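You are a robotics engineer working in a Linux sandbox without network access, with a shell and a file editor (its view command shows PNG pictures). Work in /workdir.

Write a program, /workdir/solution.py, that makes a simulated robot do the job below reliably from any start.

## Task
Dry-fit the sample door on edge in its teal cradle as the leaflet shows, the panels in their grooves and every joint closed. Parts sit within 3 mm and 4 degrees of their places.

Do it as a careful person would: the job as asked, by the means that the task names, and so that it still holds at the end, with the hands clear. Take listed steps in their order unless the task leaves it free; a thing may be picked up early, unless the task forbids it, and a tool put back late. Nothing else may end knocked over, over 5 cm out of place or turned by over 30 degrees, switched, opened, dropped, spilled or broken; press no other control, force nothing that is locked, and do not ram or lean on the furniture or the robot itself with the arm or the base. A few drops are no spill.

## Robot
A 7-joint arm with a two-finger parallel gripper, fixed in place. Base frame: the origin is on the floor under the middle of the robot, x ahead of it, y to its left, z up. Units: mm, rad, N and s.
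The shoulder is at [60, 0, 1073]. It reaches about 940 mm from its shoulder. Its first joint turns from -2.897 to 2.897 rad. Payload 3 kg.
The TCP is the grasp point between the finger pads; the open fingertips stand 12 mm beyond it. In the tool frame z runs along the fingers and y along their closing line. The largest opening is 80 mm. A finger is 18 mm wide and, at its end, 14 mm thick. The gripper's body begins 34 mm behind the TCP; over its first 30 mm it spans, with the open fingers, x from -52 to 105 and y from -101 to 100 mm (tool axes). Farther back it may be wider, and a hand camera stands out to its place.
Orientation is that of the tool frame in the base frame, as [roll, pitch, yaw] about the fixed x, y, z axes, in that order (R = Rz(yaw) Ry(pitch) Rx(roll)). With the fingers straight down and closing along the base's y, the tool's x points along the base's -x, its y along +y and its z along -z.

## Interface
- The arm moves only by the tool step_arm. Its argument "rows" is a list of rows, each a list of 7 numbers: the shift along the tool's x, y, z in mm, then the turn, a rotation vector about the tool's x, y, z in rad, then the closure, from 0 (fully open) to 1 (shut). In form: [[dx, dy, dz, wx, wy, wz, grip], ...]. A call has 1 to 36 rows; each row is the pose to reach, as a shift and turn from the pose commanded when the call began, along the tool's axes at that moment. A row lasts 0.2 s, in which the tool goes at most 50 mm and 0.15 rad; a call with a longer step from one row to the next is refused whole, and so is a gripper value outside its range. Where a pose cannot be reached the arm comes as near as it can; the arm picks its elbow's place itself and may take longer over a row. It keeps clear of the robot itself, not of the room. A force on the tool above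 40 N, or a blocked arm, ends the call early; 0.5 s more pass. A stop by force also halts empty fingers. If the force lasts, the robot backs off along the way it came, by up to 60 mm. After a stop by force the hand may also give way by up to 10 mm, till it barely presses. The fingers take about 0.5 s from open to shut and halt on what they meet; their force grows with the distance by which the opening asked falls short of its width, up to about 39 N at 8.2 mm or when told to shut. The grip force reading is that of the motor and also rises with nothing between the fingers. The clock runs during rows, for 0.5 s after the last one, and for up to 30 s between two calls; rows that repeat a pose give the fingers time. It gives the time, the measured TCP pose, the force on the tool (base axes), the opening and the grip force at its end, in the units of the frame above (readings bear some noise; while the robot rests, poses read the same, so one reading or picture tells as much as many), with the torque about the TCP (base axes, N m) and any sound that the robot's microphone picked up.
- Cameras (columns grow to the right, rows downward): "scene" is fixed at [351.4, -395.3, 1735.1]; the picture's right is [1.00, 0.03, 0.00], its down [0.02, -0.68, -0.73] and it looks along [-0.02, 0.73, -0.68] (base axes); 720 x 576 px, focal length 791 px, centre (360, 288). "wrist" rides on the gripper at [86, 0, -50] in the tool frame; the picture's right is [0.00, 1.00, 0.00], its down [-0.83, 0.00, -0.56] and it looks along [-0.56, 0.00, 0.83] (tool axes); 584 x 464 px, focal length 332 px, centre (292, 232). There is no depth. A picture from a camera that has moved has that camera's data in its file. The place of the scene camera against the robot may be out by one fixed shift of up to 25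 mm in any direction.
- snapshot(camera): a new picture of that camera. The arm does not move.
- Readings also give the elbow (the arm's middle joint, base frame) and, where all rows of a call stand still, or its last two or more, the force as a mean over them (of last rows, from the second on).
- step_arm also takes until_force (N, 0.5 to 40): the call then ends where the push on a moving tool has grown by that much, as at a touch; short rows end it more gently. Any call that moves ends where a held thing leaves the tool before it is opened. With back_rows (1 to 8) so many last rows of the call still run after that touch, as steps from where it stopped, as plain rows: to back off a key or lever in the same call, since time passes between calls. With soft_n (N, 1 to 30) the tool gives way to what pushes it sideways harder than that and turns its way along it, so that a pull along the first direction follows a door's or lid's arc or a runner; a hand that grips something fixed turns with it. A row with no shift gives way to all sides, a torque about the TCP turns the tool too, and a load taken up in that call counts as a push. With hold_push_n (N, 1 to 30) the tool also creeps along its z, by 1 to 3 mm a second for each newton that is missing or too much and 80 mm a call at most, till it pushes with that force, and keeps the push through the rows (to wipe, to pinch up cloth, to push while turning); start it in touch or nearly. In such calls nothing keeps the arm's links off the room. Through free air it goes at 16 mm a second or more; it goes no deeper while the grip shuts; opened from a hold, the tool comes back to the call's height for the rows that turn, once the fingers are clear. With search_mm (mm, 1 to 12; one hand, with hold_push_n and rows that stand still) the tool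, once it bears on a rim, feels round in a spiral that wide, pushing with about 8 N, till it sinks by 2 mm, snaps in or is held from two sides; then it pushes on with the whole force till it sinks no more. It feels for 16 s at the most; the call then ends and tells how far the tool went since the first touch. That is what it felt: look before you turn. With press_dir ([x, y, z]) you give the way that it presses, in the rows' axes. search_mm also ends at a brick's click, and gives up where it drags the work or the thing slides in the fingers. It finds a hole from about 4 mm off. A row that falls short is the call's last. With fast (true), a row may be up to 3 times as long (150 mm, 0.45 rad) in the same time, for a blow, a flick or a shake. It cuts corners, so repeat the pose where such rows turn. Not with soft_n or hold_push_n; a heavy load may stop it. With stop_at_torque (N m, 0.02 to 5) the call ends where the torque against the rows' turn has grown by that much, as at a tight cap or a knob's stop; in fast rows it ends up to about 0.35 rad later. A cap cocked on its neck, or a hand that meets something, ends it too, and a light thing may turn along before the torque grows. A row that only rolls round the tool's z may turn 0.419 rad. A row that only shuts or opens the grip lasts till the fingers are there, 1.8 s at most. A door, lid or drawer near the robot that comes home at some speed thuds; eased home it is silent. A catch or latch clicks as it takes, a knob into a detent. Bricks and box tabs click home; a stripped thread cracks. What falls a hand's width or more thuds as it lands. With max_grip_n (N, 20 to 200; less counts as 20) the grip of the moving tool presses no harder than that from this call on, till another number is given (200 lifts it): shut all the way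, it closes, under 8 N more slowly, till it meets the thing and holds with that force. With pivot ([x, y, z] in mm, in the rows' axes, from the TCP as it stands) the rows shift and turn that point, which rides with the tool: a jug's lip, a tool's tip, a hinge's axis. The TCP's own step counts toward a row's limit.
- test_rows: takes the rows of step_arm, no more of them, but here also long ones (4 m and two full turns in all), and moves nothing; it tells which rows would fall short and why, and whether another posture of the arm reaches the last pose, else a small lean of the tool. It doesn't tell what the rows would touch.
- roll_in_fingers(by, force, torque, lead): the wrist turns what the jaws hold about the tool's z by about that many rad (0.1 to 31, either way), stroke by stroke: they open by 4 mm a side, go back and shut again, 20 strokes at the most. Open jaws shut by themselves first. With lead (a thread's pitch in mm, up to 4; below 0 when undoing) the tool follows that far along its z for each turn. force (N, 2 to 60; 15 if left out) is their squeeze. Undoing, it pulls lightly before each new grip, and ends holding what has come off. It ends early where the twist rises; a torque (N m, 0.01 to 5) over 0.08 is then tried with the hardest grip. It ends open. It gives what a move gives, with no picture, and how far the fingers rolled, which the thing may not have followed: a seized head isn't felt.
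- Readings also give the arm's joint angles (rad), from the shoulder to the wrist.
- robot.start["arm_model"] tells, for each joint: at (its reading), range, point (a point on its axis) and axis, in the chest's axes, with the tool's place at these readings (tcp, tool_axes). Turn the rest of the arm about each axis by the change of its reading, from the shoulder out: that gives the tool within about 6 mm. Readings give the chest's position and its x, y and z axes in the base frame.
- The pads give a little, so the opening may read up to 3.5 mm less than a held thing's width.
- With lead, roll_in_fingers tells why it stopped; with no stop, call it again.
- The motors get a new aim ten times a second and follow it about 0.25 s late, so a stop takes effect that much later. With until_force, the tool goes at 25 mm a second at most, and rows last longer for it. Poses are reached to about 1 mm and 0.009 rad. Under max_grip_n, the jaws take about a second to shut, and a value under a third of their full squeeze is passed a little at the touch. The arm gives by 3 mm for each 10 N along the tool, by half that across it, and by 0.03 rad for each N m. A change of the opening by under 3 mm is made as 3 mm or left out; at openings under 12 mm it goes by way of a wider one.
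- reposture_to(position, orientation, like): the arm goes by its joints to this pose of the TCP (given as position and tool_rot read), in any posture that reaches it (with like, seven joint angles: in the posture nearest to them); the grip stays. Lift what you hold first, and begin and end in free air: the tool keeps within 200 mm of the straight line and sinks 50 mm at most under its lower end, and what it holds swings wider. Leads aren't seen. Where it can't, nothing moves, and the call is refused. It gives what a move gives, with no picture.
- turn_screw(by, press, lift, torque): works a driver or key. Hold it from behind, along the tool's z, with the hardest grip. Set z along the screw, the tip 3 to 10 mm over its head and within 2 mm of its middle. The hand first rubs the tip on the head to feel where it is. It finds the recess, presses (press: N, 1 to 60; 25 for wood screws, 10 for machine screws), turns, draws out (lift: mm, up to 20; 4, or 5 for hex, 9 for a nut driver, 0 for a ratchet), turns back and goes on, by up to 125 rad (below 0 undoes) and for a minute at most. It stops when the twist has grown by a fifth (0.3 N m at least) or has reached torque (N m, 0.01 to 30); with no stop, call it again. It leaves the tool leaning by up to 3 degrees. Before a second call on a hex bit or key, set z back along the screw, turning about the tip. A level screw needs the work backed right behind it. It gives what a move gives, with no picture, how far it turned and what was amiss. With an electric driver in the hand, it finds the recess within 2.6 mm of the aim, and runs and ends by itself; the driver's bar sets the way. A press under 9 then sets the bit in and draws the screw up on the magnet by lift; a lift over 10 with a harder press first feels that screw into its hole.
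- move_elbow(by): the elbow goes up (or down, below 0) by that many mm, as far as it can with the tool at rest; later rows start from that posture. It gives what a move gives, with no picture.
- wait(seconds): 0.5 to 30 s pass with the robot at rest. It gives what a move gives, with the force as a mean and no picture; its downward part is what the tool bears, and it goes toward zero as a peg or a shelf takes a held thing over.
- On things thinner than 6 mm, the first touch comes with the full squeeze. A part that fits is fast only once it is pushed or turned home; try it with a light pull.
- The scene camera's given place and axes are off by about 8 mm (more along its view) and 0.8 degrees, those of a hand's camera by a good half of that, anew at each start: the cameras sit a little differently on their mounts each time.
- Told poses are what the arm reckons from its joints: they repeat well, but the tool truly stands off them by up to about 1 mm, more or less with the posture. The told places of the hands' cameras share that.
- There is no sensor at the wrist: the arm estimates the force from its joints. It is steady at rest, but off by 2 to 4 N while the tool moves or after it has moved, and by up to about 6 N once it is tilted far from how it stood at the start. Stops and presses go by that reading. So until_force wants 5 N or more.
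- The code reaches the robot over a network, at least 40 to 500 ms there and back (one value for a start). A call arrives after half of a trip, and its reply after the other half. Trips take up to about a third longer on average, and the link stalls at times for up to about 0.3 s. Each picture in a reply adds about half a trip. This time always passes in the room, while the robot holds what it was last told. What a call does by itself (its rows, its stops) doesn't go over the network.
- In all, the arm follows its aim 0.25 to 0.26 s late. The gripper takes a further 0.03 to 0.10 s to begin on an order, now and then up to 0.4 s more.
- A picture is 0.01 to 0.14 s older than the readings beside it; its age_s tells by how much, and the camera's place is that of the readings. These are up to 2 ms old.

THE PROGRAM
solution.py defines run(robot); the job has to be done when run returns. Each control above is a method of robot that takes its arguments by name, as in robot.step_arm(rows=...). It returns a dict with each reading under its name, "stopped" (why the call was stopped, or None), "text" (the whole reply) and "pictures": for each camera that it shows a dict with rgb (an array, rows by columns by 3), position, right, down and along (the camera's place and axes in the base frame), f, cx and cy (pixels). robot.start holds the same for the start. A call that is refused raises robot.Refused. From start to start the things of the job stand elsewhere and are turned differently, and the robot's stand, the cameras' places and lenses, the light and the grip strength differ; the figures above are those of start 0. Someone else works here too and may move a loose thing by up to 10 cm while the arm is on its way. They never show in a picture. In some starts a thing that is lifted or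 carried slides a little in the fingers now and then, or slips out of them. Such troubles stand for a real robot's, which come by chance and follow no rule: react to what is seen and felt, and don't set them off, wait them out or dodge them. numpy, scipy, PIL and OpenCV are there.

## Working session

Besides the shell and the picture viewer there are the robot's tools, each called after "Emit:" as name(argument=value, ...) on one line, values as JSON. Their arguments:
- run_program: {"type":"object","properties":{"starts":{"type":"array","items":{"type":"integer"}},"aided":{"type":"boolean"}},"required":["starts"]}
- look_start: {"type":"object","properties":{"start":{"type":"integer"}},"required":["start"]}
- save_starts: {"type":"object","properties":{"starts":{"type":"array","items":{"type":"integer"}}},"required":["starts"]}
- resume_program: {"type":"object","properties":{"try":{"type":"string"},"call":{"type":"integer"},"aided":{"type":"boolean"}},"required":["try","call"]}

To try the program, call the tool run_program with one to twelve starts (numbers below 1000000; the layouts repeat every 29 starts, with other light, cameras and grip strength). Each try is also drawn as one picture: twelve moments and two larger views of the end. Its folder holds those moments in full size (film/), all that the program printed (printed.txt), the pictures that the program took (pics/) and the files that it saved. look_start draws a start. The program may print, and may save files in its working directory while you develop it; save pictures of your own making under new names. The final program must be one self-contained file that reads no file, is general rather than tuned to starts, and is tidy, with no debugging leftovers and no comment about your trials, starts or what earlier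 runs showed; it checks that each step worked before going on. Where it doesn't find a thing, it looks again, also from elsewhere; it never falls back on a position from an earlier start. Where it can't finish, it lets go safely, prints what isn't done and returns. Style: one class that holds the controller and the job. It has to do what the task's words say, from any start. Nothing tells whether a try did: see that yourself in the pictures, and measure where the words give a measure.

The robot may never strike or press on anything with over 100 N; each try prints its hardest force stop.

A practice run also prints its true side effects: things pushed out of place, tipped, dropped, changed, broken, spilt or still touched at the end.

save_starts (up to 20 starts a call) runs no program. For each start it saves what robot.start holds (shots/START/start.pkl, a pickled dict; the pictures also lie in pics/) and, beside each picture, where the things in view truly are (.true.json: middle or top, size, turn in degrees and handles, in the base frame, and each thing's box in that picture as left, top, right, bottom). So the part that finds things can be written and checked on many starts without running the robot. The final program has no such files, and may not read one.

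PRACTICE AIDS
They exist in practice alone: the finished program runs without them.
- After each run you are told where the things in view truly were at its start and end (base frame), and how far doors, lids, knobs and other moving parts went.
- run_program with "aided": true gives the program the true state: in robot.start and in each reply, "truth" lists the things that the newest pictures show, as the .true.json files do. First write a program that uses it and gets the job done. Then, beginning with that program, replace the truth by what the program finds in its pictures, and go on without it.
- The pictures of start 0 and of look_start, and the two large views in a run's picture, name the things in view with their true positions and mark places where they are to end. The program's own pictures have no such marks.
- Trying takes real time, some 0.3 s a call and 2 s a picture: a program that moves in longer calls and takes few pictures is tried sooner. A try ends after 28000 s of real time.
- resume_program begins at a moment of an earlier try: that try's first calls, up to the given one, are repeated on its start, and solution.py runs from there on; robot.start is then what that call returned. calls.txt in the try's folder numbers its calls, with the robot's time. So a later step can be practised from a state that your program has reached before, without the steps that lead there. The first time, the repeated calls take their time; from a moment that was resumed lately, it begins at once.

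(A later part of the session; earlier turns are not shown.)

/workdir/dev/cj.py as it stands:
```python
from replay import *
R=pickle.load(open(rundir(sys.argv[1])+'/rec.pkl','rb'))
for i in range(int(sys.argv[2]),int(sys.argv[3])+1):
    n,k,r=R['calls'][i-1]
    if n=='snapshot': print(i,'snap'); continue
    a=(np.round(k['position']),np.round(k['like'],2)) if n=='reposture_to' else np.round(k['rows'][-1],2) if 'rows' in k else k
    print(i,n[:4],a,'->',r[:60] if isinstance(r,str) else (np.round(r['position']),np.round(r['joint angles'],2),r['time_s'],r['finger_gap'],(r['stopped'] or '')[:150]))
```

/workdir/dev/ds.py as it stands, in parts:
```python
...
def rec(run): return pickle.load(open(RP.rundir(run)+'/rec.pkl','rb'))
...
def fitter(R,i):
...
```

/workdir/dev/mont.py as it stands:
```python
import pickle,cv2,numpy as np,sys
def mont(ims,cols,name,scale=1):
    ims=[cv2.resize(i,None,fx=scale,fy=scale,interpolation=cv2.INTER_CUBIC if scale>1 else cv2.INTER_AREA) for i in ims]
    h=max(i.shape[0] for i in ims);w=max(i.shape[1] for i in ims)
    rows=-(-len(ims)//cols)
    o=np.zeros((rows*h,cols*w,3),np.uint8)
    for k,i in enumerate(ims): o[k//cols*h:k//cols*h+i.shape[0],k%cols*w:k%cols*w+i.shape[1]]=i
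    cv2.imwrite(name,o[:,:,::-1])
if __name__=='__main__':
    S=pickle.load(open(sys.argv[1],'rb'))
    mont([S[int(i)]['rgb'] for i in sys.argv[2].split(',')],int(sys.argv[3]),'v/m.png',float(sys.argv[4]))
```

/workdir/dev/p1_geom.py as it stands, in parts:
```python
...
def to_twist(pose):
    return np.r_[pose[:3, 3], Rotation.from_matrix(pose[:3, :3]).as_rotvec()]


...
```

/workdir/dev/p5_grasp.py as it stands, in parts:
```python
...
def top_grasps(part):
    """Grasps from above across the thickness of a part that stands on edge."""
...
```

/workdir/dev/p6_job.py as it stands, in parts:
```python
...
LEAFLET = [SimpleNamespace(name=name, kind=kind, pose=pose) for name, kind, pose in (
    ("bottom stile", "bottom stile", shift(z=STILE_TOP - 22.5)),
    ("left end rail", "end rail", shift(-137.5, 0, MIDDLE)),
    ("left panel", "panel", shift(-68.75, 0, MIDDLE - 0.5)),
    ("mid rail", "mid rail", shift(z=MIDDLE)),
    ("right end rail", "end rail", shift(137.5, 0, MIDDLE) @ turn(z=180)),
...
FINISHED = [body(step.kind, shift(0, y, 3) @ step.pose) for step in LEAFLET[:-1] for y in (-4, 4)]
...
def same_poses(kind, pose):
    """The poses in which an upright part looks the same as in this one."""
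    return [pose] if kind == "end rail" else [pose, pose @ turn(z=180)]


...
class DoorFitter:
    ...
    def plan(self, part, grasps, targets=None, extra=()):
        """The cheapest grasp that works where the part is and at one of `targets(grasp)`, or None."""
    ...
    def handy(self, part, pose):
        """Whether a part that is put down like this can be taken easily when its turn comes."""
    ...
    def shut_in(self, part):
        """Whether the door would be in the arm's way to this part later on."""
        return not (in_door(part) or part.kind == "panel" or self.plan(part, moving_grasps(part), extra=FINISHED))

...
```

```bash
cd /workdir/runs; head -20 019_start100/log.txt | cut -c1-260; echo; grep -v "^[0-9]* inspect" 019_start104/log.txt | cut -c1-240 | head -90
```

```text
10 kit [0.8 5819] [0.84 -1.8 2.2 -0.04 -0.01 -0.1] lea[-6 181 -11]0.76
10 stock [pan[310 -60 65]0.78 pan[311 51 64]0.70 top[0 110 22]0.87 bot[-24 -114 23]0.80 mid[-346 11 9]0.83 end[-266 -129 9]0.79 end[-205 115 10]0.79]
10 STEP bottom stile
10 pick bottom stile 0 41 [-24 -114.1 22.7] [0 0 4.5 180 0 0]
13 hover bottom stile 0.92 [0.13 -0.12 0.2 0.1 -0.04 0] [-23.9 -114.2 22.9]
17 gap 18.9 31.1 [-0.4 -0.3 1.2]
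19 MISHAP the bottom stile slipped out of the fingers
44 stock [pan[310 -60 65]0.77 pan[311 51 64]0.71 top[0 110 22]0.86 mid[-346 11 9]0.83 end[-266 -129 9]0.77 end[-134 -106 13]0.59]
44 STEP bottom stile
44 MISHAP no bottom stile is to be seen
67 stock [pan[310 -60 64]0.78 pan[311 51 64]0.71 top[0 111 21]0.86 mid[-346 11 9]0.83 end[-266 -129 9]0.78 end[-134 -106 13]0.58]
67 STEP bottom stile
67 MISHAP no bottom stile is to be seen
90 stock [pan[311 -60 65]0.75 pan[311 51 64]0.71 top[0 110 21]0.85 mid[-346 11 9]0.83 end[-266 -129 9]0.76 end[-134 -106 13]0.59]
90 STEP bottom stile
90 MISHAP no bottom stile is to be seen
113 stock [pan[310 -60 64]0.77 pan[311 50 64]0.70 top[0 110 22]0.86 mid[-346 11 9]0.83 end[-266 -129 9]0.77 end[-134 -106 13]0.58]
113 STEP bottom stile
113 MISHAP no bottom stile is to be seen
136 stock [pan[311 -60 64]0.77 pan[311 51 64]0.70 top[0 111 22]0.86 mid[-346 11 9]0.83 end[-266 -129 9]0.77 end[-134 -106 13]0.58]

11 kit [0.69 5780] [1.7 1.2 11.4 -0.23 0.53 0.04] lea[7 163 -11]0.64
11 stock [pan[311 -60 65]0.66 pan[311 51 63]0.76 top[0 111 22]0.84 bot[-72 -153 22]0.70 end[-346 10 9]0.74 mid[-299 -163 9]0.70 end[-428 -146 10]0.62]
11 STEP bottom stile
11 pick bottom stile 0 41 [-72 -153 22.5] [0 0 4.5 180 0 0]
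14 hover bottom stile 0.75 [0.18 -0.1 0.12 -0.02 -0.09 0.03] [-72.1 -152.9 22.6]
18 gap 19.2 42.2 [0.7 -0.7 1.4]
24 hold bottom stile 0.8 [0 -0.28 -0.07 -0.09 -0.03 0.03] [0.09 0.07 153]
27 hold bottom stile 0.85 [-0.03 0.01 -0.26 0.01 0.32 0.04] [0.46 0.45 120.5]
29 lower [0.11 0.81 0.78] [-0.1 0.6 2.8] True
35 STEP left end rail
35 pick top stile 2.9 41 [0.37 110.5 21.6] [0 0 16.5 0 179.8 8.6]
38 hover top stile 0.85 [1.6 -0.39 0.27 0.08 -0.18 -0.02] [1.9 110.1 21.8]
42 gap 19.2 42.5 [2 0.7 1.8]
45 MISHAP the top stile slipped out of the fingers
47 short [8.1 0.53 2.1 0.12 0.13 -0.4] [1.7 -0.4 0.7]
62 stock [bot[0 0 32]0.70 pan[311 -60 65]0.64 pan[311 51 64]0.71 top[149 112 20]0.84 end[-346 10 9]0.73 mid[-300 -163 7]0.61 end[-428 -146 10]0.63]
62 STEP left end rail
62 pick end rail 3 72 [-427.7 -145.6 9.9] [0 -4 -40 -35.2 -35.2 -84.9]
65 hover end rail 0.68 [0.06 0.52 0.34 0.14 0.07 -1.5] [-427.5 -145.3 9.4]
69 gap 45.2 42 [2.7 -1.5 0.7]
76 hold end rail 0.73 [1 0.01 0.51 -0.08 -0.16 -0.13] [-137.3 0.49 183.5]
79 hold end rail 0.74 [0.94 0.09 0.79 -0.04 -0.16 -0.1] [-137.4 0.6 152]
81 lower [0.66 0.45 4.9] [1.6 -0.4 0.2] True
86 STEP left end rail
86 pick end rail 0 41 [-138.2 -0.08 110] [0 0 37 180 0 0]
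88 hover end rail 0.52 [-0.31 -0.26 0.27 0.13 -0.11 0.08] [-137.9 0.18 110.3]
92 gap 19.2 41.7 [1.3 -1.5 0.6]
97 hold end rail 0.62 [-0.62 0.25 -0.16 -0.18 0.55 0.03] [-136.9 0.35 194.9]
100 hold end rail 0.65 [-0.39 0.5 -0.16 -0.27 0.44 0.08] [-137 0.61 162.8]
102 lower [-0.19 0.29 0.18] [0.6 -0.5 1.3] True
107 STEP left panel
107 pick panel 0 28 [310.8 50.6 63.7] [0 0 40.5 180 0 0]
109 hover panel 0.64 [-0.88 -0.48 0.17 -0.33 0.11 -0.13] [309.9 50.1 63.9]
113 gap 6 42.3 [1.1 -0.6 0.6]
117 hold panel 0.68 [0.41 0.19 -0.06 -0.24 0.17 0.22] [-67.2 0.15 279.3]
120 hold panel 0.68 [0.28 0.18 -0.03 -0.14 0.16 0.23] [-68.5 0.2 248]
123 lower [-0.73 0.51 0.46] [1.9 -0.2 2.7] True
128 STEP mid rail
128 pick mid rail 0 72 [-300.2 -163.4 6.7] [0 -4 40 -100.8 100.8 41.8]
132 hover mid rail 0.59 [0.11 -1.2 -0.12 0.23 0.2 -0.78] [-299.9 -163.7 7.9]
136 gap 45.2 42.2 [1.4 -0.6 1.1]
142 hold mid rail 0.55 [-3.7 0.24 -1.9 0.39 6.5 -0.4] [54.5 -3.8 163.2]
145 hold mid rail 0.53 [-3 0.36 -1.8 0.37 6.8 -0.35] [54 -0.27 127.5]
147 lower [-0.61 0.52 9.8] [2.9 -1.2 1.6] True
150 lower [-0.42 -0.57 9.9] [1 -2 3.7] True
153 lower [-0.7 1.2 10.1] [1.1 -1.8 1.4] True
156 lower [-0.87 0.08 9.8] [0.9 -1.7 2.2] True
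159 lower [-0.92 0.26 9.8] [2.1 -0.7 2.3] True
162 lower [-1.3 -0.09 14.1] [-0.5 -1.5 2.4] True
165 lower [-0.45 -0.28 14.3] [1.6 -1.6 2.3] True
168 lower [-0.88 0.54 9.3] [1 -1.3 -0.5] True
168 MISHAP the mid rail would not go in
174 hold mid rail 0.44 [-2.9 -0.05 -1.6 0.16 6.4 -0.16] [-299.3 -163.2 50.8]
177 hold mid rail 0.55 [-1.9 0.46 -1.6 0.36 6.5 -0.33] [-299.8 -165.1 20.3]
179 lower [-0.85 0.46 -1.8] [0.3 2.3 9.7] False
196 stock [bot[-0 -0 32]0.70 pan[-71 -0 109]0.71 end[-138 -0 110]0.63 pan[311 -60 64]0.58 top[149 112 20]0.83 end[-346 10 9]0.73 mid[-299 -173 7]0.69]
196 STEP mid rail
196 pick mid rail 0 72 [-298.7 -172.6 6.8] [0 -4 40 -100.8 100.8 41.8]
199 hover mid rail 0.72 [0.4 0.37 -0.26 -0.11 -0.2 -0.32] [-298.2 -172.4 6.4]
203 gap 44.8 41.5 [2 -0.2 7.2]
209 hold mid rail 0.74 [0.91 -0.02 1 0.34 0.24 -0.22] [55.6 -0.77 158.5]
212 hold mid rail 0.74 [0.52 0.26 0.65 0.45 0.43 -0.12] [55.3 0 128.5]
214 lower [0.28 -0.15 0.29] [1.5 -0.7 4.4] True
220 STEP mid rail
220 pick mid rail 0 41 [55.3 -0.35 109.9] [0 0 37 180 0 0]
222 hover mid rail 0.67 [0.72 -0.31 0.25 -0.19 -0.05 -0.44] [56 -0.66 110.1]
226 gap 19.2 41.9 [0.7 0.5 0.7]
227 MISHAP the mid rail slipped out of the fingers
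243 stock [bot[-0 -0 33]0.70 pan[-71 -0 109]0.71 end[-138 -0 110]0.63 mid[56 -0 110]0.69 pan[310 -60 65]0.60 top[149 112 20]0.84 end[-346 10 9]0.73]
245 STEP mid rail
245 pick mid rail 0 41 [56.4 -0.19 110] [0 0 37 180 0 0]
247 hover mid rail 0.68 [0.93 -0.07 0.27 -0.11 -0.03 0.31] [57.3 -0.26 110.2]
251 gap 19.2 42.1 [0.9 0.5 2]
256 hold mid rail 0.55 [-0.27 0.46 -0.06 0.03 0.12 0.06] [0.16 0.88 278.8]
259 hold mid rail 0.54 [-0.26 0.12 -0.05 0.05 0.24 0.01] [-0.09 -0.05 245.8]
262 lower [0.38 0.66 0.3] [1.7 -0.5 2.9] True
267 STEP right end rail
267 pick end rail 8.7 53 [-346.3 10.1 8.9] [0 9 -20 39 -39 83.7]
270 hover end rail 0.75 [-0.2 1.5 -0.19 -0.07 -0.04 0.99] [-346 10.1 10.4]
274 gap 44.8 41.3 [0 -0.8 1.2]
282 hold end rail 0.7 [1.4 0.03 0.89 0.16 -0.45 0.07] [138.3 -0.09 182.6]
285 hold end rail 0.63 [1.5 0.2 0.76 -0.05 -0.85 0.05] [137.6 0 152.6]
287 lower [0.15 0.07 0.08] [1.1 0 2.7] True
294 STEP right end rail
294 pick end rail 0 41 [138.3 -0.41 109.8] [0 0 37 180 0 0]
296 hover end rail 0.65 [0.02 -0.2 0.29 -0.3 -0.13 -0.24] [138.3 -0.61 110.1]
300 gap 19.2 41.4 [1 0.1 2.2]
305 hold end rail 0.67 [-0.43 -0.17 -0.22 -0.01 0.33 -0.05] [138 -0.27 194.6]
308 hold end rail 0.66 [-0.44 -0.05 -0.13 -0.03 0.42 -0.02] [137.6 -0.05 161.5]
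310 lower [-0.22 0.63 0.94] [-0.1 0.7 2.4] True
```

View /workdir/runs/019_start100/film.png

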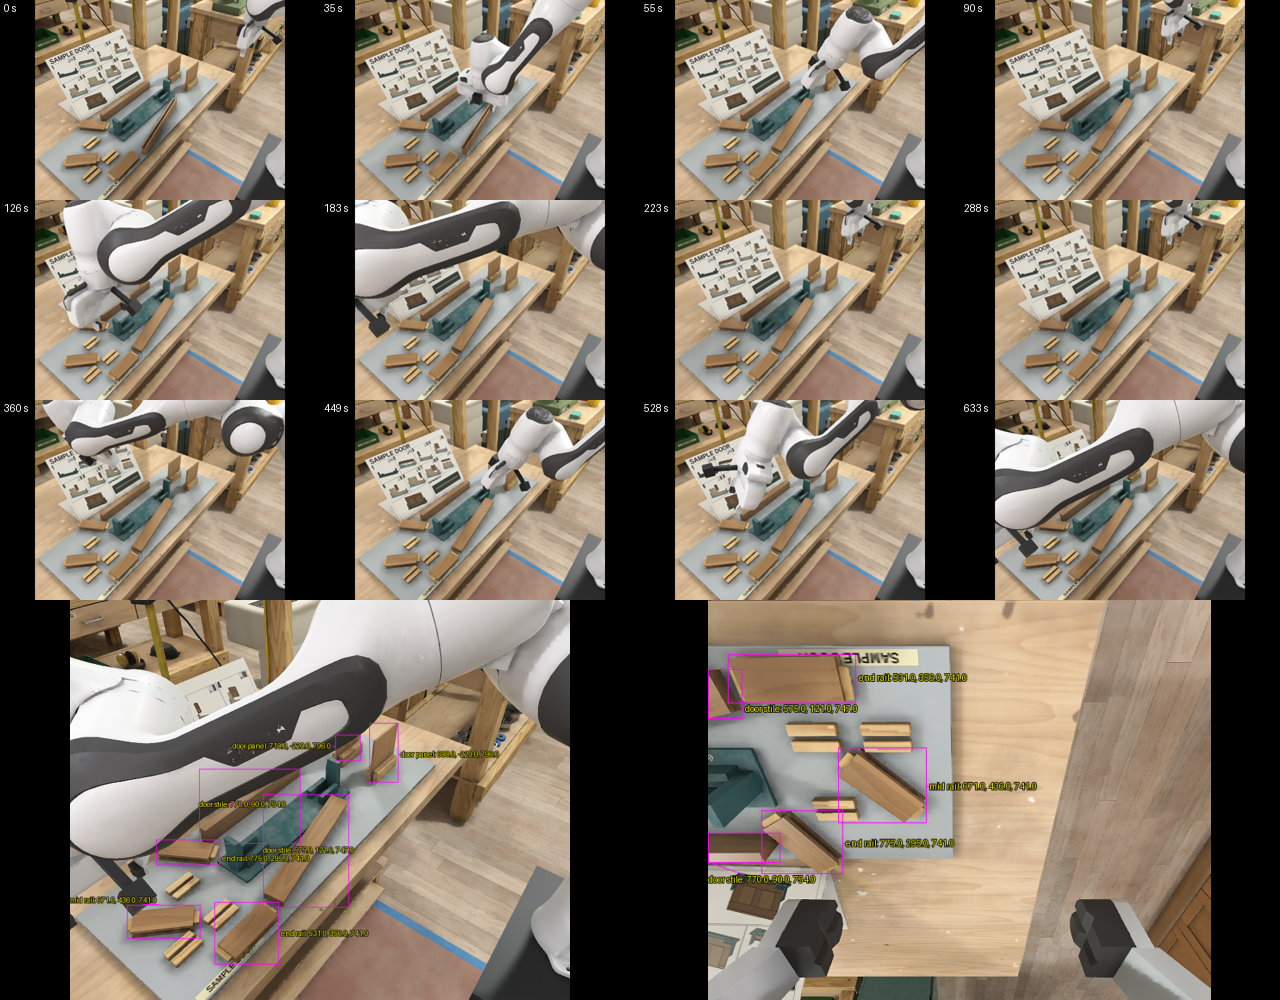

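View /workdir/runs/019_start104/film.png

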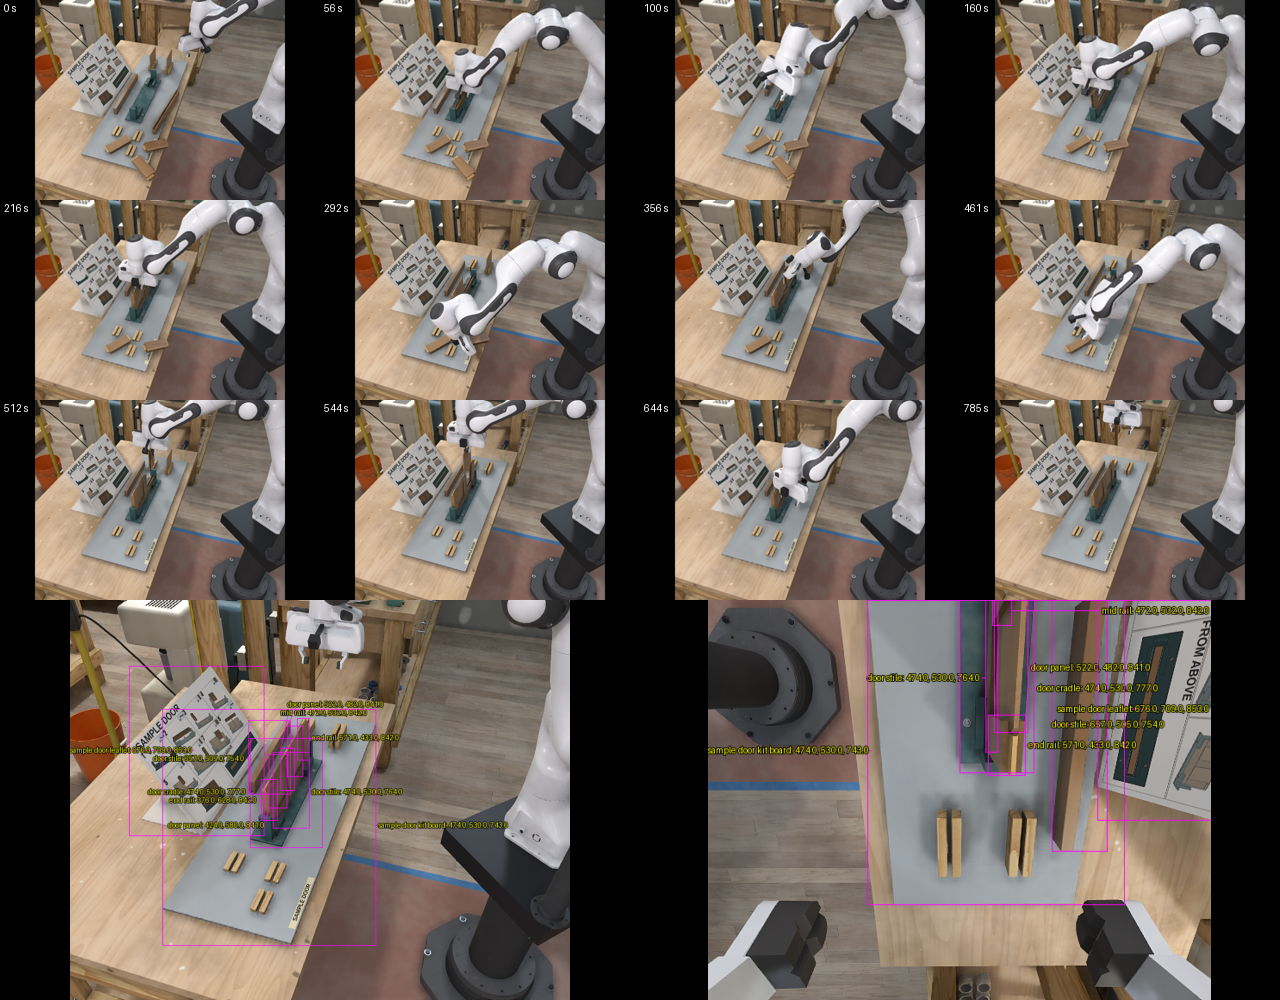

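```bash
cd /workdir/dev; cat ds.py; cat lib.py; cat ed.py; cat x_drop.py; sed -n 1,200p kinsim.py
```

```text
from lib import *
import replay as RP, copy, re, lib
lib.log=lambda *a:0
def rec(run): return pickle.load(open(RP.rundir(run)+'/rec.pkl','rb'))
def view_of(R,i):
    S=R['states'][i]; p=RP.decode(R['calls'][i-1][2])['pictures']['wrist']
    v=make_view(p,S['frame'],S['tool'],S['gap'],S['mount']); v.error=S['error']; v.camera=v.told@v.error@v.mount
    return v
def truth_of(R,i,frame):
    t=R['calls'][i-1][2].get('truth') or []; t=t['things'] if isinstance(t,dict) else t
    return truth(dict(truth=t),frame)
def fitter(R,i):
    S=copy.deepcopy(R['states'][i]); f=DoorFitter.__new__(DoorFitter)
    f.__dict__.update(DoorFitter(SimpleNamespace(start=R['start'])).__dict__)
    j=i-1
    while isinstance(R['calls'][j][2],str) or 'position' not in R['calls'][j][2]: j-=1
    f.reading=R['calls'][j][2]
    for k in 'frame mount parts held errand gripped in_hand aim bias closure'.split(): setattr(f,k,S.get(k))
    f.fixtures=[KIT,TABLE]+S['leaflet']
    for p in f.parts:
        if p.step: p.step=next(s for s in LEAFLET if s.name==p.step.name)
    return f
def runs(*pre): return [os.path.basename(d) for a in pre for d in sorted(glob.glob(f'/workdir/runs/{a}*'))]
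import sys,os,time,glob
os.environ.setdefault('OMP_NUM_THREADS','1')
sys.path.insert(0,'/workdir/dev')
for f in sorted(glob.glob('/workdir/dev/p[0-9]_*.py')): exec(compile(open(f).read(),f,'exec'))
from data import *
np.set_printoptions(suppress=True,linewidth=200,precision=2)
def draw(view,things,others=[],sc=1,col=(255,0,255)):
    im=cv2.resize(view.image.clip(0,255).astype(np.uint8),None,fx=sc,fy=sc,interpolation=cv2.INTER_CUBIC)
    for t in things:
        P=apply(t.pose,SHAPES[t.kind].points);u=project(view,P)[~hidden(view,P,things+others)]
        for a in u[in_frame(view,u)]: cv2.circle(im,tuple(np.round(((a+.5)*sc-.5)*8).astype(int)),6,col,-1,cv2.LINE_AA,3)
    return im
def calib(D):
    V=[make_view(x,np.eye(4),x['tool']) for x in D['shots'][:5]]
    m=mount_from_pads(V)
    V=[make_view(x,np.eye(4),x['tool'],80,m) for x in D['shots'][:5]]
    sc,k=find_cradle(V[0],[60,0],732)
    kit=body('kit',k,[20,20,10,.01,.01,3])
    fit(V[:1],[kit],[],[10,7,5,3]);fit(V,[kit],[],[12,9,6])
    fit(V,[kit],[],[6,5,4,3,2,1.5,1.5],True,True)
    W=[make_view(x,kit.pose,inv(kit.pose)@x['tool'],80,V[0].mount) for x in D['shots']]
    for w in W: fit([w],[body('kit',np.eye(4),FIXED)],[],[5,3,2,1.5],True)
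    return kit.pose,W
def truth(D,kit):
    out=[]
    for x in D['truth']:
        if x['name'] in('door stile','end rail','mid rail','door panel'):
            out.append((x['name'],apply(inv(kit),x['centre']),(x['yaw']-np.degrees(np.arctan2(kit[1,0],kit[0,0]))+180)%360-180,x['tilt']))
    return out
def cviews(s):
    D=load(s); c=pickle.load(open(f'/workdir/dev/cache/c{s}.pkl','rb')); k=c['kit']
    W=[make_view(x,k,inv(k)@x['tool'],80,c['mount']) for x in D['shots']]
    for w,e in zip(W,c['err']): w.error=e; w.camera=w.told@e@w.mount
    return D,k,W
def rep(f,a,b):
    s=open(f).read(); assert s.count(a)==1,(f,a,s.count(a)); open(f,'w').write(s.replace(a,b))
def between(f,a,b,new):
    s=open(f).read(); i=s.index(a); j=s.index(b,i); open(f,'w').write(s[:i]+new+s[j:])


DEV_SCENE = False
class Dropper(DoorFitter):
    armed = None
    def swing(self, joints, splits=3):
        if self.held and self.held.kind == self.armed and self.rng.random() < (0.6 if apart(forward(self.arm, joints[None])[0][0], self.frame @ self.errand.target)[0] > 260 else 1):
            self.armed = None
            super().swing(self.joints + (joints - self.joints) * self.rng.uniform(0.05, 1))
            part, self.held = self.held, None
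            log("DROPPED", part.kind, part.pose[:3, 3])
            self.set_fingers(self.gap + 12)
            part.pose = self.errand.origin
            raise Mishap("dropped")
        super().swing(joints, splits)
    def work(self):
        self.rng = rng = np.random.default_rng(int(abs(self.robot.start["pictures"]["scene"]["f"]) * 1000))
        self.find_kit()
        drops = dict(zip(range(7), rng.random(7) < [0, 0.3, 0.6, 0.6, 0.6, 1, 1]))
        for k, step in enumerate(LEAFLET):
            self.armed = step.kind if drops[k] else None
            for _ in range(5):
                try:
                    if any(p.step is step for p in self.parts): break
                    log("STEP", step.name)
                    self.advance(step)
                except Mishap as m:
                    log("MISHAP", m)
                    if "to be seen" in str(m) or "gripped" in str(m): break
                    try:
                        self.let_go(); self.survey()
                    except Mishap as m: log("MISHAP2", m)
        log("END")
def _run(robot): Dropper(robot).work()
from lib import *
import copy
LY=pickle.load(open('cache/layouts.pkl','rb'))
OUT=[]
def log(*a):
    if a[0] in('pick','drag','MISHAP'): OUT.append(f"{a[0]}:{a[1] if a[0]=='MISHAP' else a[1][:3]}"+(f'{a[2]:.1f}' if a[0]=='pick' else f'{(a[3]-a[2]).round()}{a[4][1]:.0f}' if a[0]=='drag' else ''))
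    if a[0]=='END': OUT.append(str(a[1]))
import lib; lib.log=log; lib.print=lambda *a,**k:0
class Sim(DoorFitter):
    def __init__(s,lay):
        kit,B,L,arm,q0=copy.deepcopy(LY[lay])
        s.arm=arm; s.frame=kit; s.q=q0; s.T=forward(arm,q0[None])[0][0]; s.aim=s.T; s.bias=np.eye(4); s.closure=0; s.g=80
        s.fixtures=[KIT,TABLE,L]; s.parts=B; s.go_to=None; s.held=None; s.reading={'stopped':None,'grip_force':0,'force':0}; s.n=0
    tool=property(lambda s:inv(s.frame)@s.T); joints=property(lambda s:s.q); gap=property(lambda s:s.g)
    def find_kit(s): s.go_to_look(*SURVEY[-1])
    def survey(s): pass
    def look(s): return None
    def hover(s,plan):
        s.set_fingers(80); s.travel(shift(z=HOVER)@plan.part.pose@plan.grasp.pose,plan.start); s.set_fingers(plan.grasp.opening)
    def check_hold(s): return True
    def inspect(s):
        s.g=80; s.go_to_look(*FRONT)
        for p in s.parts: p.step=next((t for t in LEAFLET if in_place(p,t)),None)
        return True
    def note(s):
        s.aim=s.T
        if s.held: s.held.pose=s.tool@s.in_hand
    def glide(s,goal,pace=25,touch=None):
        q=s.q[None]
        T0=s.T; tw=to_twist(inv(T0)@s.frame@goal)
        for k in (.25,.5,.75,1):
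            q,ok=solve_joints(s.arm,T0@from_twist(tw*k),q,20,.1)
        if not ok[0]: OUT.append('SHORT')
        s.q=q[0]; s.T=s.frame@goal; s.note(); return touch==7
    def swing(s,j,splits=0): s.n+=1; s.q=j; s.T=forward(s.arm,j[None])[0][0]; s.note()
    def set_fingers(s,o): s.g=o if o else s.w
    def pick(s,plan): s.w=plan.grasp.width; super().pick(plan)
    def lower(s,pose): s.glide(s.tool_for(pose)); return 0
if __name__=='__main__':
  for lay in map(int,sys.argv[1:]) if len(sys.argv)>1 else range(29):
    OUT.clear(); t=time.time(); f=Sim(lay)
    f.go_to_look(*SURVEY[-1])
    try: f.work()
    except Mishap as m: OUT.append('FAIL')
    print(lay,round(time.time()-t),f.n,' '.join(OUT).replace('pick:',''),flush=True)
```

```bash
cd /workdir/runs; grep -v "^[0-9]* inspect" 019_start104/log.txt | cut -c1-240 | sed -n 90,125p; for s in 102 103 105 110; do echo == $s; grep -B6 -A3 MISHAP 019_start$s/log.txt | cut -c1-250; done
```

```text
310 lower [-0.22 0.63 0.94] [-0.1 0.7 2.4] True
315 STEP right panel
315 pick panel 0 28 [310.4 -60.4 64.7] [0 0 40.5 180 0 0]
317 hover panel 0.65 [-0.22 0.03 0.17 -0.26 -0.08 0.04] [310.2 -60.4 64.9]
321 gap 6 42.6 [1.4 2.1 3.7]
326 hold panel 0.26 [0.14 0.22 0.14 0.26 -0.16 0.32] [69.5 0.87 280.2]
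329 hold panel 0.37 [-0.1 0.22 0.05 0.11 0.44 0.38] [69.6 0.26 247.4]
332 lower [0.45 1.3 18.1] [0.7 0.3 1.6] True
335 lower [-0.13 -0.39 18] [0.3 0.2 2.2] True
338 lower [-0.34 0.16 17.9] [2.3 0.8 0.9] True
341 lower [-0.15 -0.41 18.2] [0.9 1.2 0.9] True
344 lower [-0.46 -0.29 17.8] [0.4 1.2 1.6] True
347 lower [0.22 -0.4 18] [0.1 -0.8 2.1] True
350 lower [0.08 0.13 18.1] [1.8 1.9 1.8] True
353 lower [0.08 0.28 18.1] [0.8 -0.8 0.5] True
358 STEP top stile
358 MISHAP the top stile can't be gripped
372 stock [bot[-0 -0 33]0.70 pan[-70 -0 109]0.71 end[-138 -0 110]0.63 mid[-2 -0 110]0.69 pan[68 -0 109]0.60 end[138 -0 110]0.73 top[149 112 20]0.83]
372 STEP top stile
372 MISHAP the top stile can't be gripped
386 stock [bot[0 -0 33]0.70 pan[-70 -0 109]0.71 end[-138 -0 110]0.63 mid[-2 -0 110]0.69 pan[68 -0 109]0.60 end[138 -0 110]0.73 top[149 112 20]0.83]
386 STEP top stile
386 MISHAP the top stile can't be gripped
400 stock [bot[-0 -0 33]0.70 pan[-69 -0 109]0.71 end[-138 -0 110]0.63 mid[-2 -0 110]0.69 pan[68 -0 109]0.60 end[138 -0 110]0.73 top[149 112 20]0.83]
400 STEP top stile
400 MISHAP the top stile can't be gripped
414 stock [bot[-0 -0 33]0.70 pan[-70 -0 109]0.71 end[-138 -0 110]0.63 mid[-2 -0 110]0.69 pan[68 -0 109]0.60 end[138 -0 110]0.73 top[149 112 21]0.83]
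414 STEP top stile
414 MISHAP the top stile can't be gripped
428 stock [bot[-0 -0 33]0.70 pan[-70 -0 109]0.71 end[-138 -0 110]0.63 mid[-2 -0 110]0.69 pan[68 -0 109]0.60 end[138 -0 110]0.73 top[149 112 20]0.83]
428 STEP top stile
428 MISHAP the top stile can't be gripped
442 stock [bot[0 -0 33]0.70 pan[-69 -0 109]0.71 end[-138 -0 110]0.63 mid[-2 -0 110]0.69 pan[68 -0 109]0.60 end[138 -0 110]0.73 top[149 112 20]0.82]
442 END top stile 9
== 102
152 inspect end rail 0.72 [-137.9 0.05 110] 0.04 True
152 inspect panel 0.76 [-69.4 -0.04 109.5] 0.01 True
152 inspect bottom stile 0.79 [-0.06 0.3 32.5] 0.05 True
152 STEP mid rail
152 pick mid rail 0.83 72 [0 -118 9.5] [0 -6.5 40 -100.8 100.8 41.8]
155 hover mid rail 0.3 [-1.2 -0.12 0.51 0.22 0.04 -0.03] [1.2 -118.5 9.6]
155 MISHAP the mid rail is no longer where it was
158 inspect end rail 0.7 [-137.9 -0.01 110] 0.04 True
158 inspect panel 0.78 [-69.4 -0.03 109.4] 0.03 True
158 inspect bottom stile 0.8 [-0.09 0.31 32.5] 0.05 True
== 103
152 inspect end rail 0.72 [-138 0.06 110] 0.1 True
152 inspect panel 0.88 [-69.8 -0.03 109.5] 0.01 True
152 inspect bottom stile 0.84 [0 0.14 32.5] 0.05 True
152 STEP mid rail
152 pick mid rail 0.83 72 [0 -118 9.5] [0 -6.5 -40 -35.2 -35.2 -84.9]
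156 hover mid rail 0.35 [3.8 0.02 -0.22 0.25 -0 0.28] [3.8 -118.2 9.5]
156 MISHAP the mid rail is no longer where it was
159 inspect end rail 0.71 [-137.9 -0.07 110] 0.04 True
159 inspect panel 0.87 [-69.7 -0.25 109.4] 0.05 True
159 inspect bottom stile 0.85 [0 0.13 32.5] 0.06 True
== 105
29 lower [0.22 0.22 0.5] [-0.6 -1.2 2.4] True
35 inspect bottom stile 0.82 [-0.06 0.17 32.5] 0.1 True
35 STEP left end rail
35 pick top stile 0.75 41 [0.31 110.5 21] [0 0 13.5 180 0 0]
38 hover top stile 0.81 [-0.22 0.12 0 -0.01 -0.1 0.13] [0.09 110.6 21]
42 gap 19 39.9 [0.6 -0.9 0.1]
43 MISHAP the top stile slipped out of the fingers
48 inspect bottom stile 0.8 [-0.07 0.25 32.5] 0.05 True
60 stock [bot[-0 0 33]0.78 pan[310 -60 65]0.74 pan[311 51 63]0.78 top[0 110 21]0.87 mid[-349 52 9]0.84 end[-213 94 9]0.79 end[-335 -150 9]0.70]
60 STEP left end rail
--
186 inspect panel 0.68 [-70 -0.15 109.4] 0.03 True
186 inspect bottom stile 0.7 [-0.07 -0.01 32.5] 0.06 True
186 STEP right end rail
186 pick end rail 3.2 72 [-212.8 94.4 9] [0 9 -15 80.2 -80.2 61.5]
189 hover end rail 0.8 [0.46 0.98 0.39 0.11 0.09 1.5] [-213.3 94.2 10]
193 gap 44.5 39.9 [-0.1 -1.2 -0.8]
195 MISHAP the end rail slipped out of the fingers
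201 inspect mid rail 0.79 [0.26 -0.15 110] 0.03 True
201 inspect end rail 0.66 [-137.9 -0.1 110] 0.02 True
201 inspect panel 0.69 [-69.5 -0.09 109.5] 0.01 True
201 inspect bottom stile 0.76 [-0.07 -0.06 32.5] 0.09 True
213 stock [bot[-0 -0 32]0.78 pan[-70 -0 109]0.78 mid[0 -0 110]0.84 end[-138 -0 110]0.70 pan[310 -60 64]0.74 top[216 96 21]0.83 end[-205 87 9]0.77]
213 STEP right end rail
213 pick end rail 2.2 72 [-205.1 86.9 9.1] [0 9 0 80.2 80.2 -61.5]
216 hover end rail 0.72 [-0.14 1.1 -0.09 -0.35 0.22 1.2] [-205 87 10.2]
220 gap 44.5 39.5 [-1.2 -0.2 -1.5]
223 MISHAP the end rail slipped out of the fingers
225 short [-2.5 0.01 3.6 -0.46 -0 -0.06] [0 -1.3 -2.1]
229 inspect mid rail 0.78 [0.19 -0.04 110] 0.01 True
229 inspect end rail 0.66 [-137.9 -0.16 110] 0.02 True
== 110
63 gap 44.9 33.7 [-0.7 -1.7 0.8]
71 hold end rail 0.85 [0.16 0.28 -0.11 -0.31 0.13 -0.15] [-137.4 -0.18 184.5]
74 hold end rail 0.84 [0.01 -0.12 -0.13 -0.28 0.08 -0.2] [-137.7 0.11 151.9]
76 lower [-0.07 -0.1 0.55] [-0.9 -1.5 1.7] True
82 inspect end rail 0.17 [-132 -0.21 110] 0.03 False
82 inspect bottom stile 0.87 [0.07 0.06 32.5] 0.07 True
82 MISHAP a part of the door is not where it was put
85 inspect bottom stile 0.86 [0.07 0.09 32.5] 0.07 True
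95 stock [bot[0 0 33]0.79 pan[310 -60 64]0.77 pan[311 51 64]0.75 top[219 95 23]0.85 end[-331 105 9]0.82 end[-92 121 10]0.77 mid[-425 -125 10]0.77]
95 STEP left end rail
```

```bash
cd /workdir/dev; cat ovs.py replay.py | head -70; grep -v "^[0-9]* inspect" ../runs/019_start110/log.txt | cut -c1-240 | sed -n 1,30p; python cj.py 019_start110 56 82
```

```text
# overlay of the recorded beliefs on given looks: ovs.py RUN ids cols scale
from ds import *
from mont import mont
R=rec(sys.argv[1]); out=[]
for i in map(int,sys.argv[2].split(',')):
    S=R['states'][i]; out.append(draw(view_of(R,i),S['parts'],[KIT],1))
    print(i,S['where'],[(t[0],t[1].round(),round(t[2]),t[3]) for t in truth_of(R,i,S['frame']) if 'rail' in t[0]])
mont(out,int(sys.argv[3]),'/workdir/v/m.png',float(sys.argv[4]))
import sys,os,glob,pickle
os.environ.setdefault('OMP_NUM_THREADS','1')
import numpy as np,cv2
sys.path.insert(0,'/workdir/dev')
from mont import mont
np.set_printoptions(suppress=True,linewidth=200,precision=2)
class Stop(BaseException): pass
def rundir(n):
    return f'/workdir/runs/{n}' if os.path.isdir(f'/workdir/runs/{n}') else sorted(glob.glob(f'/workdir/runs/{n}*'))[0]
def source(run,new):
    if new: return ''.join(open(f).read() for f in sorted(glob.glob('/workdir/dev/p[0-9]_*.py')))+open('/workdir/dev/tail.py').read()
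    return pickle.load(open(rundir(run)+'/rec.pkl','rb'))['source']
def decode(c):
    c=dict(c)
    if c.get('pictures'): c['pictures']={n:dict(p,rgb=cv2.imdecode(p['rgb'],1)) for n,p in c['pictures'].items()}
    return c
class Replay:
    class Refused(Exception): pass
    def __init__(s,run,upto):
        R=pickle.load(open(rundir(run)+'/rec.pkl','rb')); s.start=R['start']; s.calls=R['calls']; s.i=0; s.upto=upto
    def __getattr__(s,name):
        def call(**k):
            if s.i>=min(s.upto,len(s.calls)): raise Stop()
            n,k0,r=s.calls[s.i]
            if n!=name: print('diverged at',s.i+1,n,name); raise Stop()
            s.i+=1; s.G['_N'][0]=s.i
            if isinstance(r,str): raise s.Refused(r)
            return decode(r)
        return call
def replay(run,upto=10**6,new=True,verbose=False):
    G={'VERBOSE':verbose}; exec(compile(source(run,new),'sol','exec'),G)
    r=Replay(run,upto); r.G=G; f=G['DoorFitter'](r)
    try: f.work()
    except Stop: pass
    return G,f,r
def pics(run,ids,cols=3,scale=1):
    R=pickle.load(open(rundir(run)+'/rec.pkl','rb'))['calls']
    mont([list(decode(R[i-1][2])['pictures'].values())[0]['rgb'] for i in ids],cols,'/workdir/v/m.png',scale)
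def view_at(G,f,r,i):
    j=i-1
    while 'position' not in r.calls[j][2] or isinstance(r.calls[j][2],str): j-=1
    f.reading=r.calls[j][2]
    return G['make_view'](decode(r.calls[i-1][2])['pictures']['wrist'],f.frame,f.tool,f.gap,f.mount)
def draw(G,view,things,others=[],sc=1,col=(255,0,255)):
    im=cv2.resize(view.image.clip(0,255).astype(np.uint8),None,fx=sc,fy=sc,interpolation=cv2.INTER_CUBIC)
    for t in things:
        P=G['apply'](t.pose,G['SHAPES'][t.kind].points);u=G['project'](view,P)[~G['hidden'](view,P,things+others)]
        for a in u[G['in_frame'](view,u)]: cv2.circle(im,tuple(np.round(((a+.5)*sc-.5)*8).astype(int)),7,col,-1,cv2.LINE_AA,3)
    return im
if __name__=='__main__':
    if sys.argv[1]=='pics': pics(sys.argv[2],[int(x) for x in sys.argv[3].split(',')],int(sys.argv[4]),float(sys.argv[5]))
    else: replay(sys.argv[1],int(sys.argv[2]) if len(sys.argv)>2 else 10**6,len(sys.argv)>3,True)
10 kit [0.78 5607] [3.9 6.7 -1.5 0.09 0.1 -0.02] lea[15 180 -11]0.74
10 stock [pan[310 -60 65]0.74 pan[311 50 64]0.76 top[0 111 21]0.86 bot[36 -104 23]0.79 end[-331 105 9]0.83 end[-423 22 10]0.75 mid[-425 -125 10]0.75]
10 STEP bottom stile
10 pick bottom stile 0 41 [36.1 -104.2 22.7] [0 0 4.5 180 0 0]
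13 hover bottom stile 0.9 [-0.41 -0.14 0.23 0.06 0 0] [35.7 -104.3 22.9]
17 gap 19.1 33.9 [-0.2 -0.3 -0.2]
23 hold bottom stile 0.87 [-0.02 -0.08 -0.32 -0.01 0.25 -0.03] [0.02 0.09 153.8]
26 hold bottom stile 0.87 [-0.03 -0.19 -0.41 -0.02 0.37 -0.11] [0.07 0.43 119.8]
28 lower [0.21 0.17 0.48] [-0.4 -0.1 0.1] True
34 STEP left end rail
34 pick top stile 0 41 [0.23 110.6 21.3] [0 0 4.5 180 0 0]
37 hover top stile 0.77 [-1.5 -0.71 0.02 0.05 0.38 -0.06] [-1.3 109.9 21.3]
41 gap 19.1 33.5 [0.8 -0.1 -0.2]
47 hold top stile 0.56 [-0.08 -0.31 -0.24 -0.03 1 -0.17] [216.6 95.7 62.8]
50 hold top stile 0.65 [-0.08 -0.25 -0.41 -0 0.98 -0.02] [214.9 94.9 30.3]
52 lower [0.51 0.45 -1.8] [0.2 0.5 0] True
54 STEP left end rail
54 pick end rail 4.7 72 [-422.7 22.4 9.9] [0 -9 -40 -35.2 -35.2 -84.9]
59 hover end rail 0.73 [0.16 0.06 0.41 0.08 0.12 -1.2] [-422.5 22.8 9.9]
63 gap 44.9 33.7 [-0.7 -1.7 0.8]
71 hold end rail 0.85 [0.16 0.28 -0.11 -0.31 0.13 -0.15] [-137.4 -0.18 184.5]
74 hold end rail 0.84 [0.01 -0.12 -0.13 -0.28 0.08 -0.2] [-137.7 0.11 151.9]
76 lower [-0.07 -0.1 0.55] [-0.9 -1.5 1.7] True
82 MISHAP a part of the door is not where it was put
95 stock [bot[0 0 33]0.79 pan[310 -60 64]0.77 pan[311 51 64]0.75 top[219 95 23]0.85 end[-331 105 9]0.82 end[-92 121 10]0.77 mid[-425 -125 10]0.77]
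95 STEP left end rail
95 pick end rail 5.7 60 [-331.4 105.4 9] [0 9 40 100.8 100.8 -41.8]
98 hover end rail 0.84 [-0.12 1.5 0.39 -0.08 -0.05 -0.19] [-331 105.4 10.5]
102 gap 44.9 34.1 [-0.7 2.6 1.2]
109 hold end rail 0.85 [0.76 -0.1 1 0.03 0.31 -0.11] [-137.2 -0.52 182.8]
56 step [ -0.9    0.03 -59.97  -0.     0.    -0.     0.  ] -> (array([587., 337., 861.]), array([ 0.56,  0.51,  0.01,  1.92,  0.01,  0.71, -1.8 ]), 87.9, 80.0, '')
57 repo (array([ 60., 708., 861.]), array([ 1.41,  0.66,  0.22,  1.8 , -1.6 ,  0.56, -1.08])) -> (array([ 60., 708., 861.]), array([ 1.4 ,  0.65,  0.22,  1.8 , -1.6 ,  0.56, -1.08]), 90.9, 80.0, '')
58 step [-28.98   1.44  29.01   0.     0.     0.     0.  ] -> (array([ 60., 708., 821.]), array([ 1.42,  0.74,  0.2 ,  1.76, -1.68,  0.56, -0.99]), 92.0, 80.0, '')
59 snap
60 step [0.  0.  0.  0.  0.  0.  0.1] -> (array([ 60., 708., 821.]), array([ 1.42,  0.74,  0.2 ,  1.76, -1.67,  0.56, -0.99]), 93.1, 71.9, '')
61 step [-24.53   1.29  24.9   -0.02   0.    -0.01   0.1 ] -> (array([ 60., 708., 786.]), array([ 1.44,  0.82,  0.19,  1.71, -1.71,  0.57, -0.96]), 94.1, 71.9, '')
62 step [-24.74   0.45  24.75  -0.    -0.     0.     0.1 ] -> (array([ 60., 708., 750.]), array([ 1.45,  0.9 ,  0.18,  1.66, -1.76,  0.58, -0.91]), 96.5, 71.9, '')
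63 step [0. 0. 0. 0. 0. 0. 1.] -> (array([ 60., 708., 750.]), array([ 1.45,  0.9 ,  0.18,  1.66, -1.76,  0.58, -0.91]), 98.2, 44.9, '')
64 step [ 28.28  -0.51 -28.29   0.    -0.    -0.     1.  ] -> (array([ 60., 708., 790.]), array([ 1.44,  0.81,  0.19,  1.72, -1.7 ,  0.58, -0.97]), 99.9, 44.9, '')
65 step [ 50.22  -0.91 -50.24   0.    -0.    -0.     1.  ] -> (array([ 60., 708., 861.]), array([ 1.4 ,  0.66,  0.23,  1.8 , -1.58,  0.58, -1.11]), 101.2, 44.9, '')
66 repo (array([140., 625., 904.]), array([ 0.52,  0.64,  1.  ,  2.08, -1.51,  0.71, -0.21])) -> (array([141., 625., 904.]), array([ 0.55,  0.62,  0.96,  2.08, -1.49,  0.69, -0.21]), 103.8, 44.9, '')
67 repo (array([ 217.,  531., 1033.]), array([-0.36,  0.62,  1.76,  2.36, -1.44,  0.85,  0.69])) -> (array([ 217.,  530., 1034.]), array([-0.37,  0.59,  1.76,  2.37, -1.42,  0.82,  0.68]), 106.0, 44.9, '')
68 repo (array([265., 515., 975.]), array([-0.32,  0.92,  1.61,  2.45, -2.  ,  1.02,  1.7 ])) -> (array([264., 515., 975.]), array([-0.32,  0.89,  1.61,  2.45, -1.98,  1.  ,  1.71]), 108.2, 44.9, '')
69 step [14.17  0.   14.11 -0.    0.    0.    1.  ] -> (array([265., 515., 955.]), array([-0.28,  0.89,  1.55,  2.45, -2.03,  1.  ,  1.75]), 109.0, 44.9, '')
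70 snap
71 snap
72 step [22.86 -0.13 22.88  0.01 -0.    0.    1.  ] -> (array([264., 516., 923.]), array([-0.22,  0.91,  1.46,  2.44, -2.11,  1.  ,  1.81]), 111.1, 44.9, '')
73 snap
74 snap
75 step [ 0.17  0.29 -0.1  -0.   -0.    0.    1.  ] -> (array([265., 515., 923.]), array([-0.22,  0.91,  1.46,  2.44, -2.11,  1.  ,  1.81]), 112.2, 44.9, '')
76 step [34.65  0.09 34.44 -0.    0.   -0.    1.  ] -> (array([264., 515., 882.]), array([-0.14,  0.95,  1.34,  2.42, -2.22,  1.01,  1.88]), 115.6, 44.9, "stopped in row 14: the force on the tool changed by as much as was asked; the commanded pose now lies on the row's line, as far along as the tool got")
77 step [0.   0.   0.   0.   0.   0.   0.26] -> (array([264., 515., 882.]), array([-0.14,  0.95,  1.34,  2.42, -2.22,  1.01,  1.88]), 116.8, 58.9, '')
78 step [-31.92  -0.08 -31.72  -0.     0.    -0.     0.26] -> (array([264., 515., 927.]), array([-0.22,  0.89,  1.46,  2.44, -2.1 ,  0.99,  1.81]), 118.4, 58.9, '')
79 step [0. 0. 0. 0. 0. 0. 0.] -> (array([265., 515., 927.]), array([-0.22,  0.89,  1.46,  2.44, -2.1 ,  0.99,  1.81]), 119.5, 80.0, '')
80 repo (array([336., 314., 870.]), array([ 0.72,  0.07,  0.33,  2.68, -1.62,  0.81,  1.42])) -> (array([336., 314., 870.]), array([ 0.67,  0.07,  0.38,  2.68, -1.62,  0.81,  1.42]), 122.3, 80.0, '')
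81 repo (array([256., 312., 991.]), array([ 1.66, -0.76, -0.8 ,  2.93, -1.14,  0.63,  1.03])) -> (array([256., 311., 992.]), array([ 1.71, -0.8 , -0.84,  2.93, -1.19,  0.67,  1.06]), 125.0, 80.0, '')
82 snap
```

```bash
cd /workdir/dev; cat > t104.py <<'E'
from ds import *
R=rec('019_start104'); ids=sorted(R['states']); print(ids)
for i in (65,370,440):
    i=min(ids,key=lambda k:abs(k-i)); f=fitter(R,i)
    p=[p for p in f.parts if p.kind=='top stile']
    print(i,[ (q.kind,q.pose[:3,3].round()) for q in f.parts])
    if not p: continue
    p=p[0]; print(to_twist(p.pose)*[1,1,1,57.3,57.3,57.3])
    pl=f.plan(p,top_grasps(p),extra=FINISHED); print('finished',pl and (pl.grasp.cost,to_twist(pl.grasp.pose)*[1,1,1,57.3,57.3,57.3]))
    pl=f.plan(p,top_grasps(p)); print('now',pl and (pl.grasp.cost,to_twist(pl.grasp.pose)*[1,1,1,57.3,57.3,57.3]))
    pl=f.plan(p,top_grasps(p),lambda g:same_poses('top stile',LEAFLET[-1].pose)); print('target',pl and (pl.grasp.cost,to_twist(pl.grasp.pose)*[1,1,1,57.3,57.3,57.3]))
    print(f.shut_in(p), f.handy(p,p.pose))
E
python t104.py
```

```text
[14, 24, 27, 35, 38, 51, 53, 55, 57, 60, 62, 65, 76, 79, 86, 88, 97, 100, 107, 109, 117, 120, 128, 132, 142, 145, 174, 177, 185, 187, 189, 191, 194, 196, 199, 209, 212, 220, 222, 232, 234, 236, 238, 241, 243, 245, 247, 256, 259, 267, 270, 282, 285, 294, 296, 305, 308, 315, 317, 326, 329, 358, 361, 363, 365, 367, 370, 372, 375, 377, 379, 381, 384, 386, 389, 391, 393, 395, 398, 400, 403, 405, 407, 409, 412, 414, 417, 419, 421, 423, 426, 428, 431, 433, 435, 437, 440, 442]
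65 [('bottom stile', array([ 0.,  0., 32.])), ('panel', array([311., -60.,  65.])), ('panel', array([311.,  51.,  64.])), ('top stile', array([149., 112.,  20.])), ('end rail', array([-346.,   10.,    9.])), ('mid rail', array([-300., -163.,    7.])), ('end rail', array([-428., -146.,   10.]))]
[148.7  112.36  20.36  -0.3    0.3    1.18]
finished None
now None
target None
True False
370 [('bottom stile', array([-0., -0., 33.])), ('panel', array([-70.,  -0., 109.])), ('end rail', array([-138.,   -0.,  110.])), ('mid rail', array([ -2.,  -0., 110.])), ('panel', array([ 68.,  -0., 109.])), ('top stile', array([149., 112.,  20.])), ('end rail', array([138.,  -0., 110.]))]
[148.59 112.45  20.37  -0.22   0.45   1.23]
finished None
now None
target None
True False
440 [('bottom stile', array([ 0., -0., 33.])), ('panel', array([-69.,  -0., 109.])), ('end rail', array([-138.,   -0.,  110.])), ('mid rail', array([ -2.,  -0., 110.])), ('panel', array([ 68.,  -0., 109.])), ('end rail', array([138.,  -0., 110.])), ('top stile', array([149., 112.,  20.]))]
[148.59 112.47  20.33  -0.19   0.41   1.21]
finished None
now None
target None
True False
```

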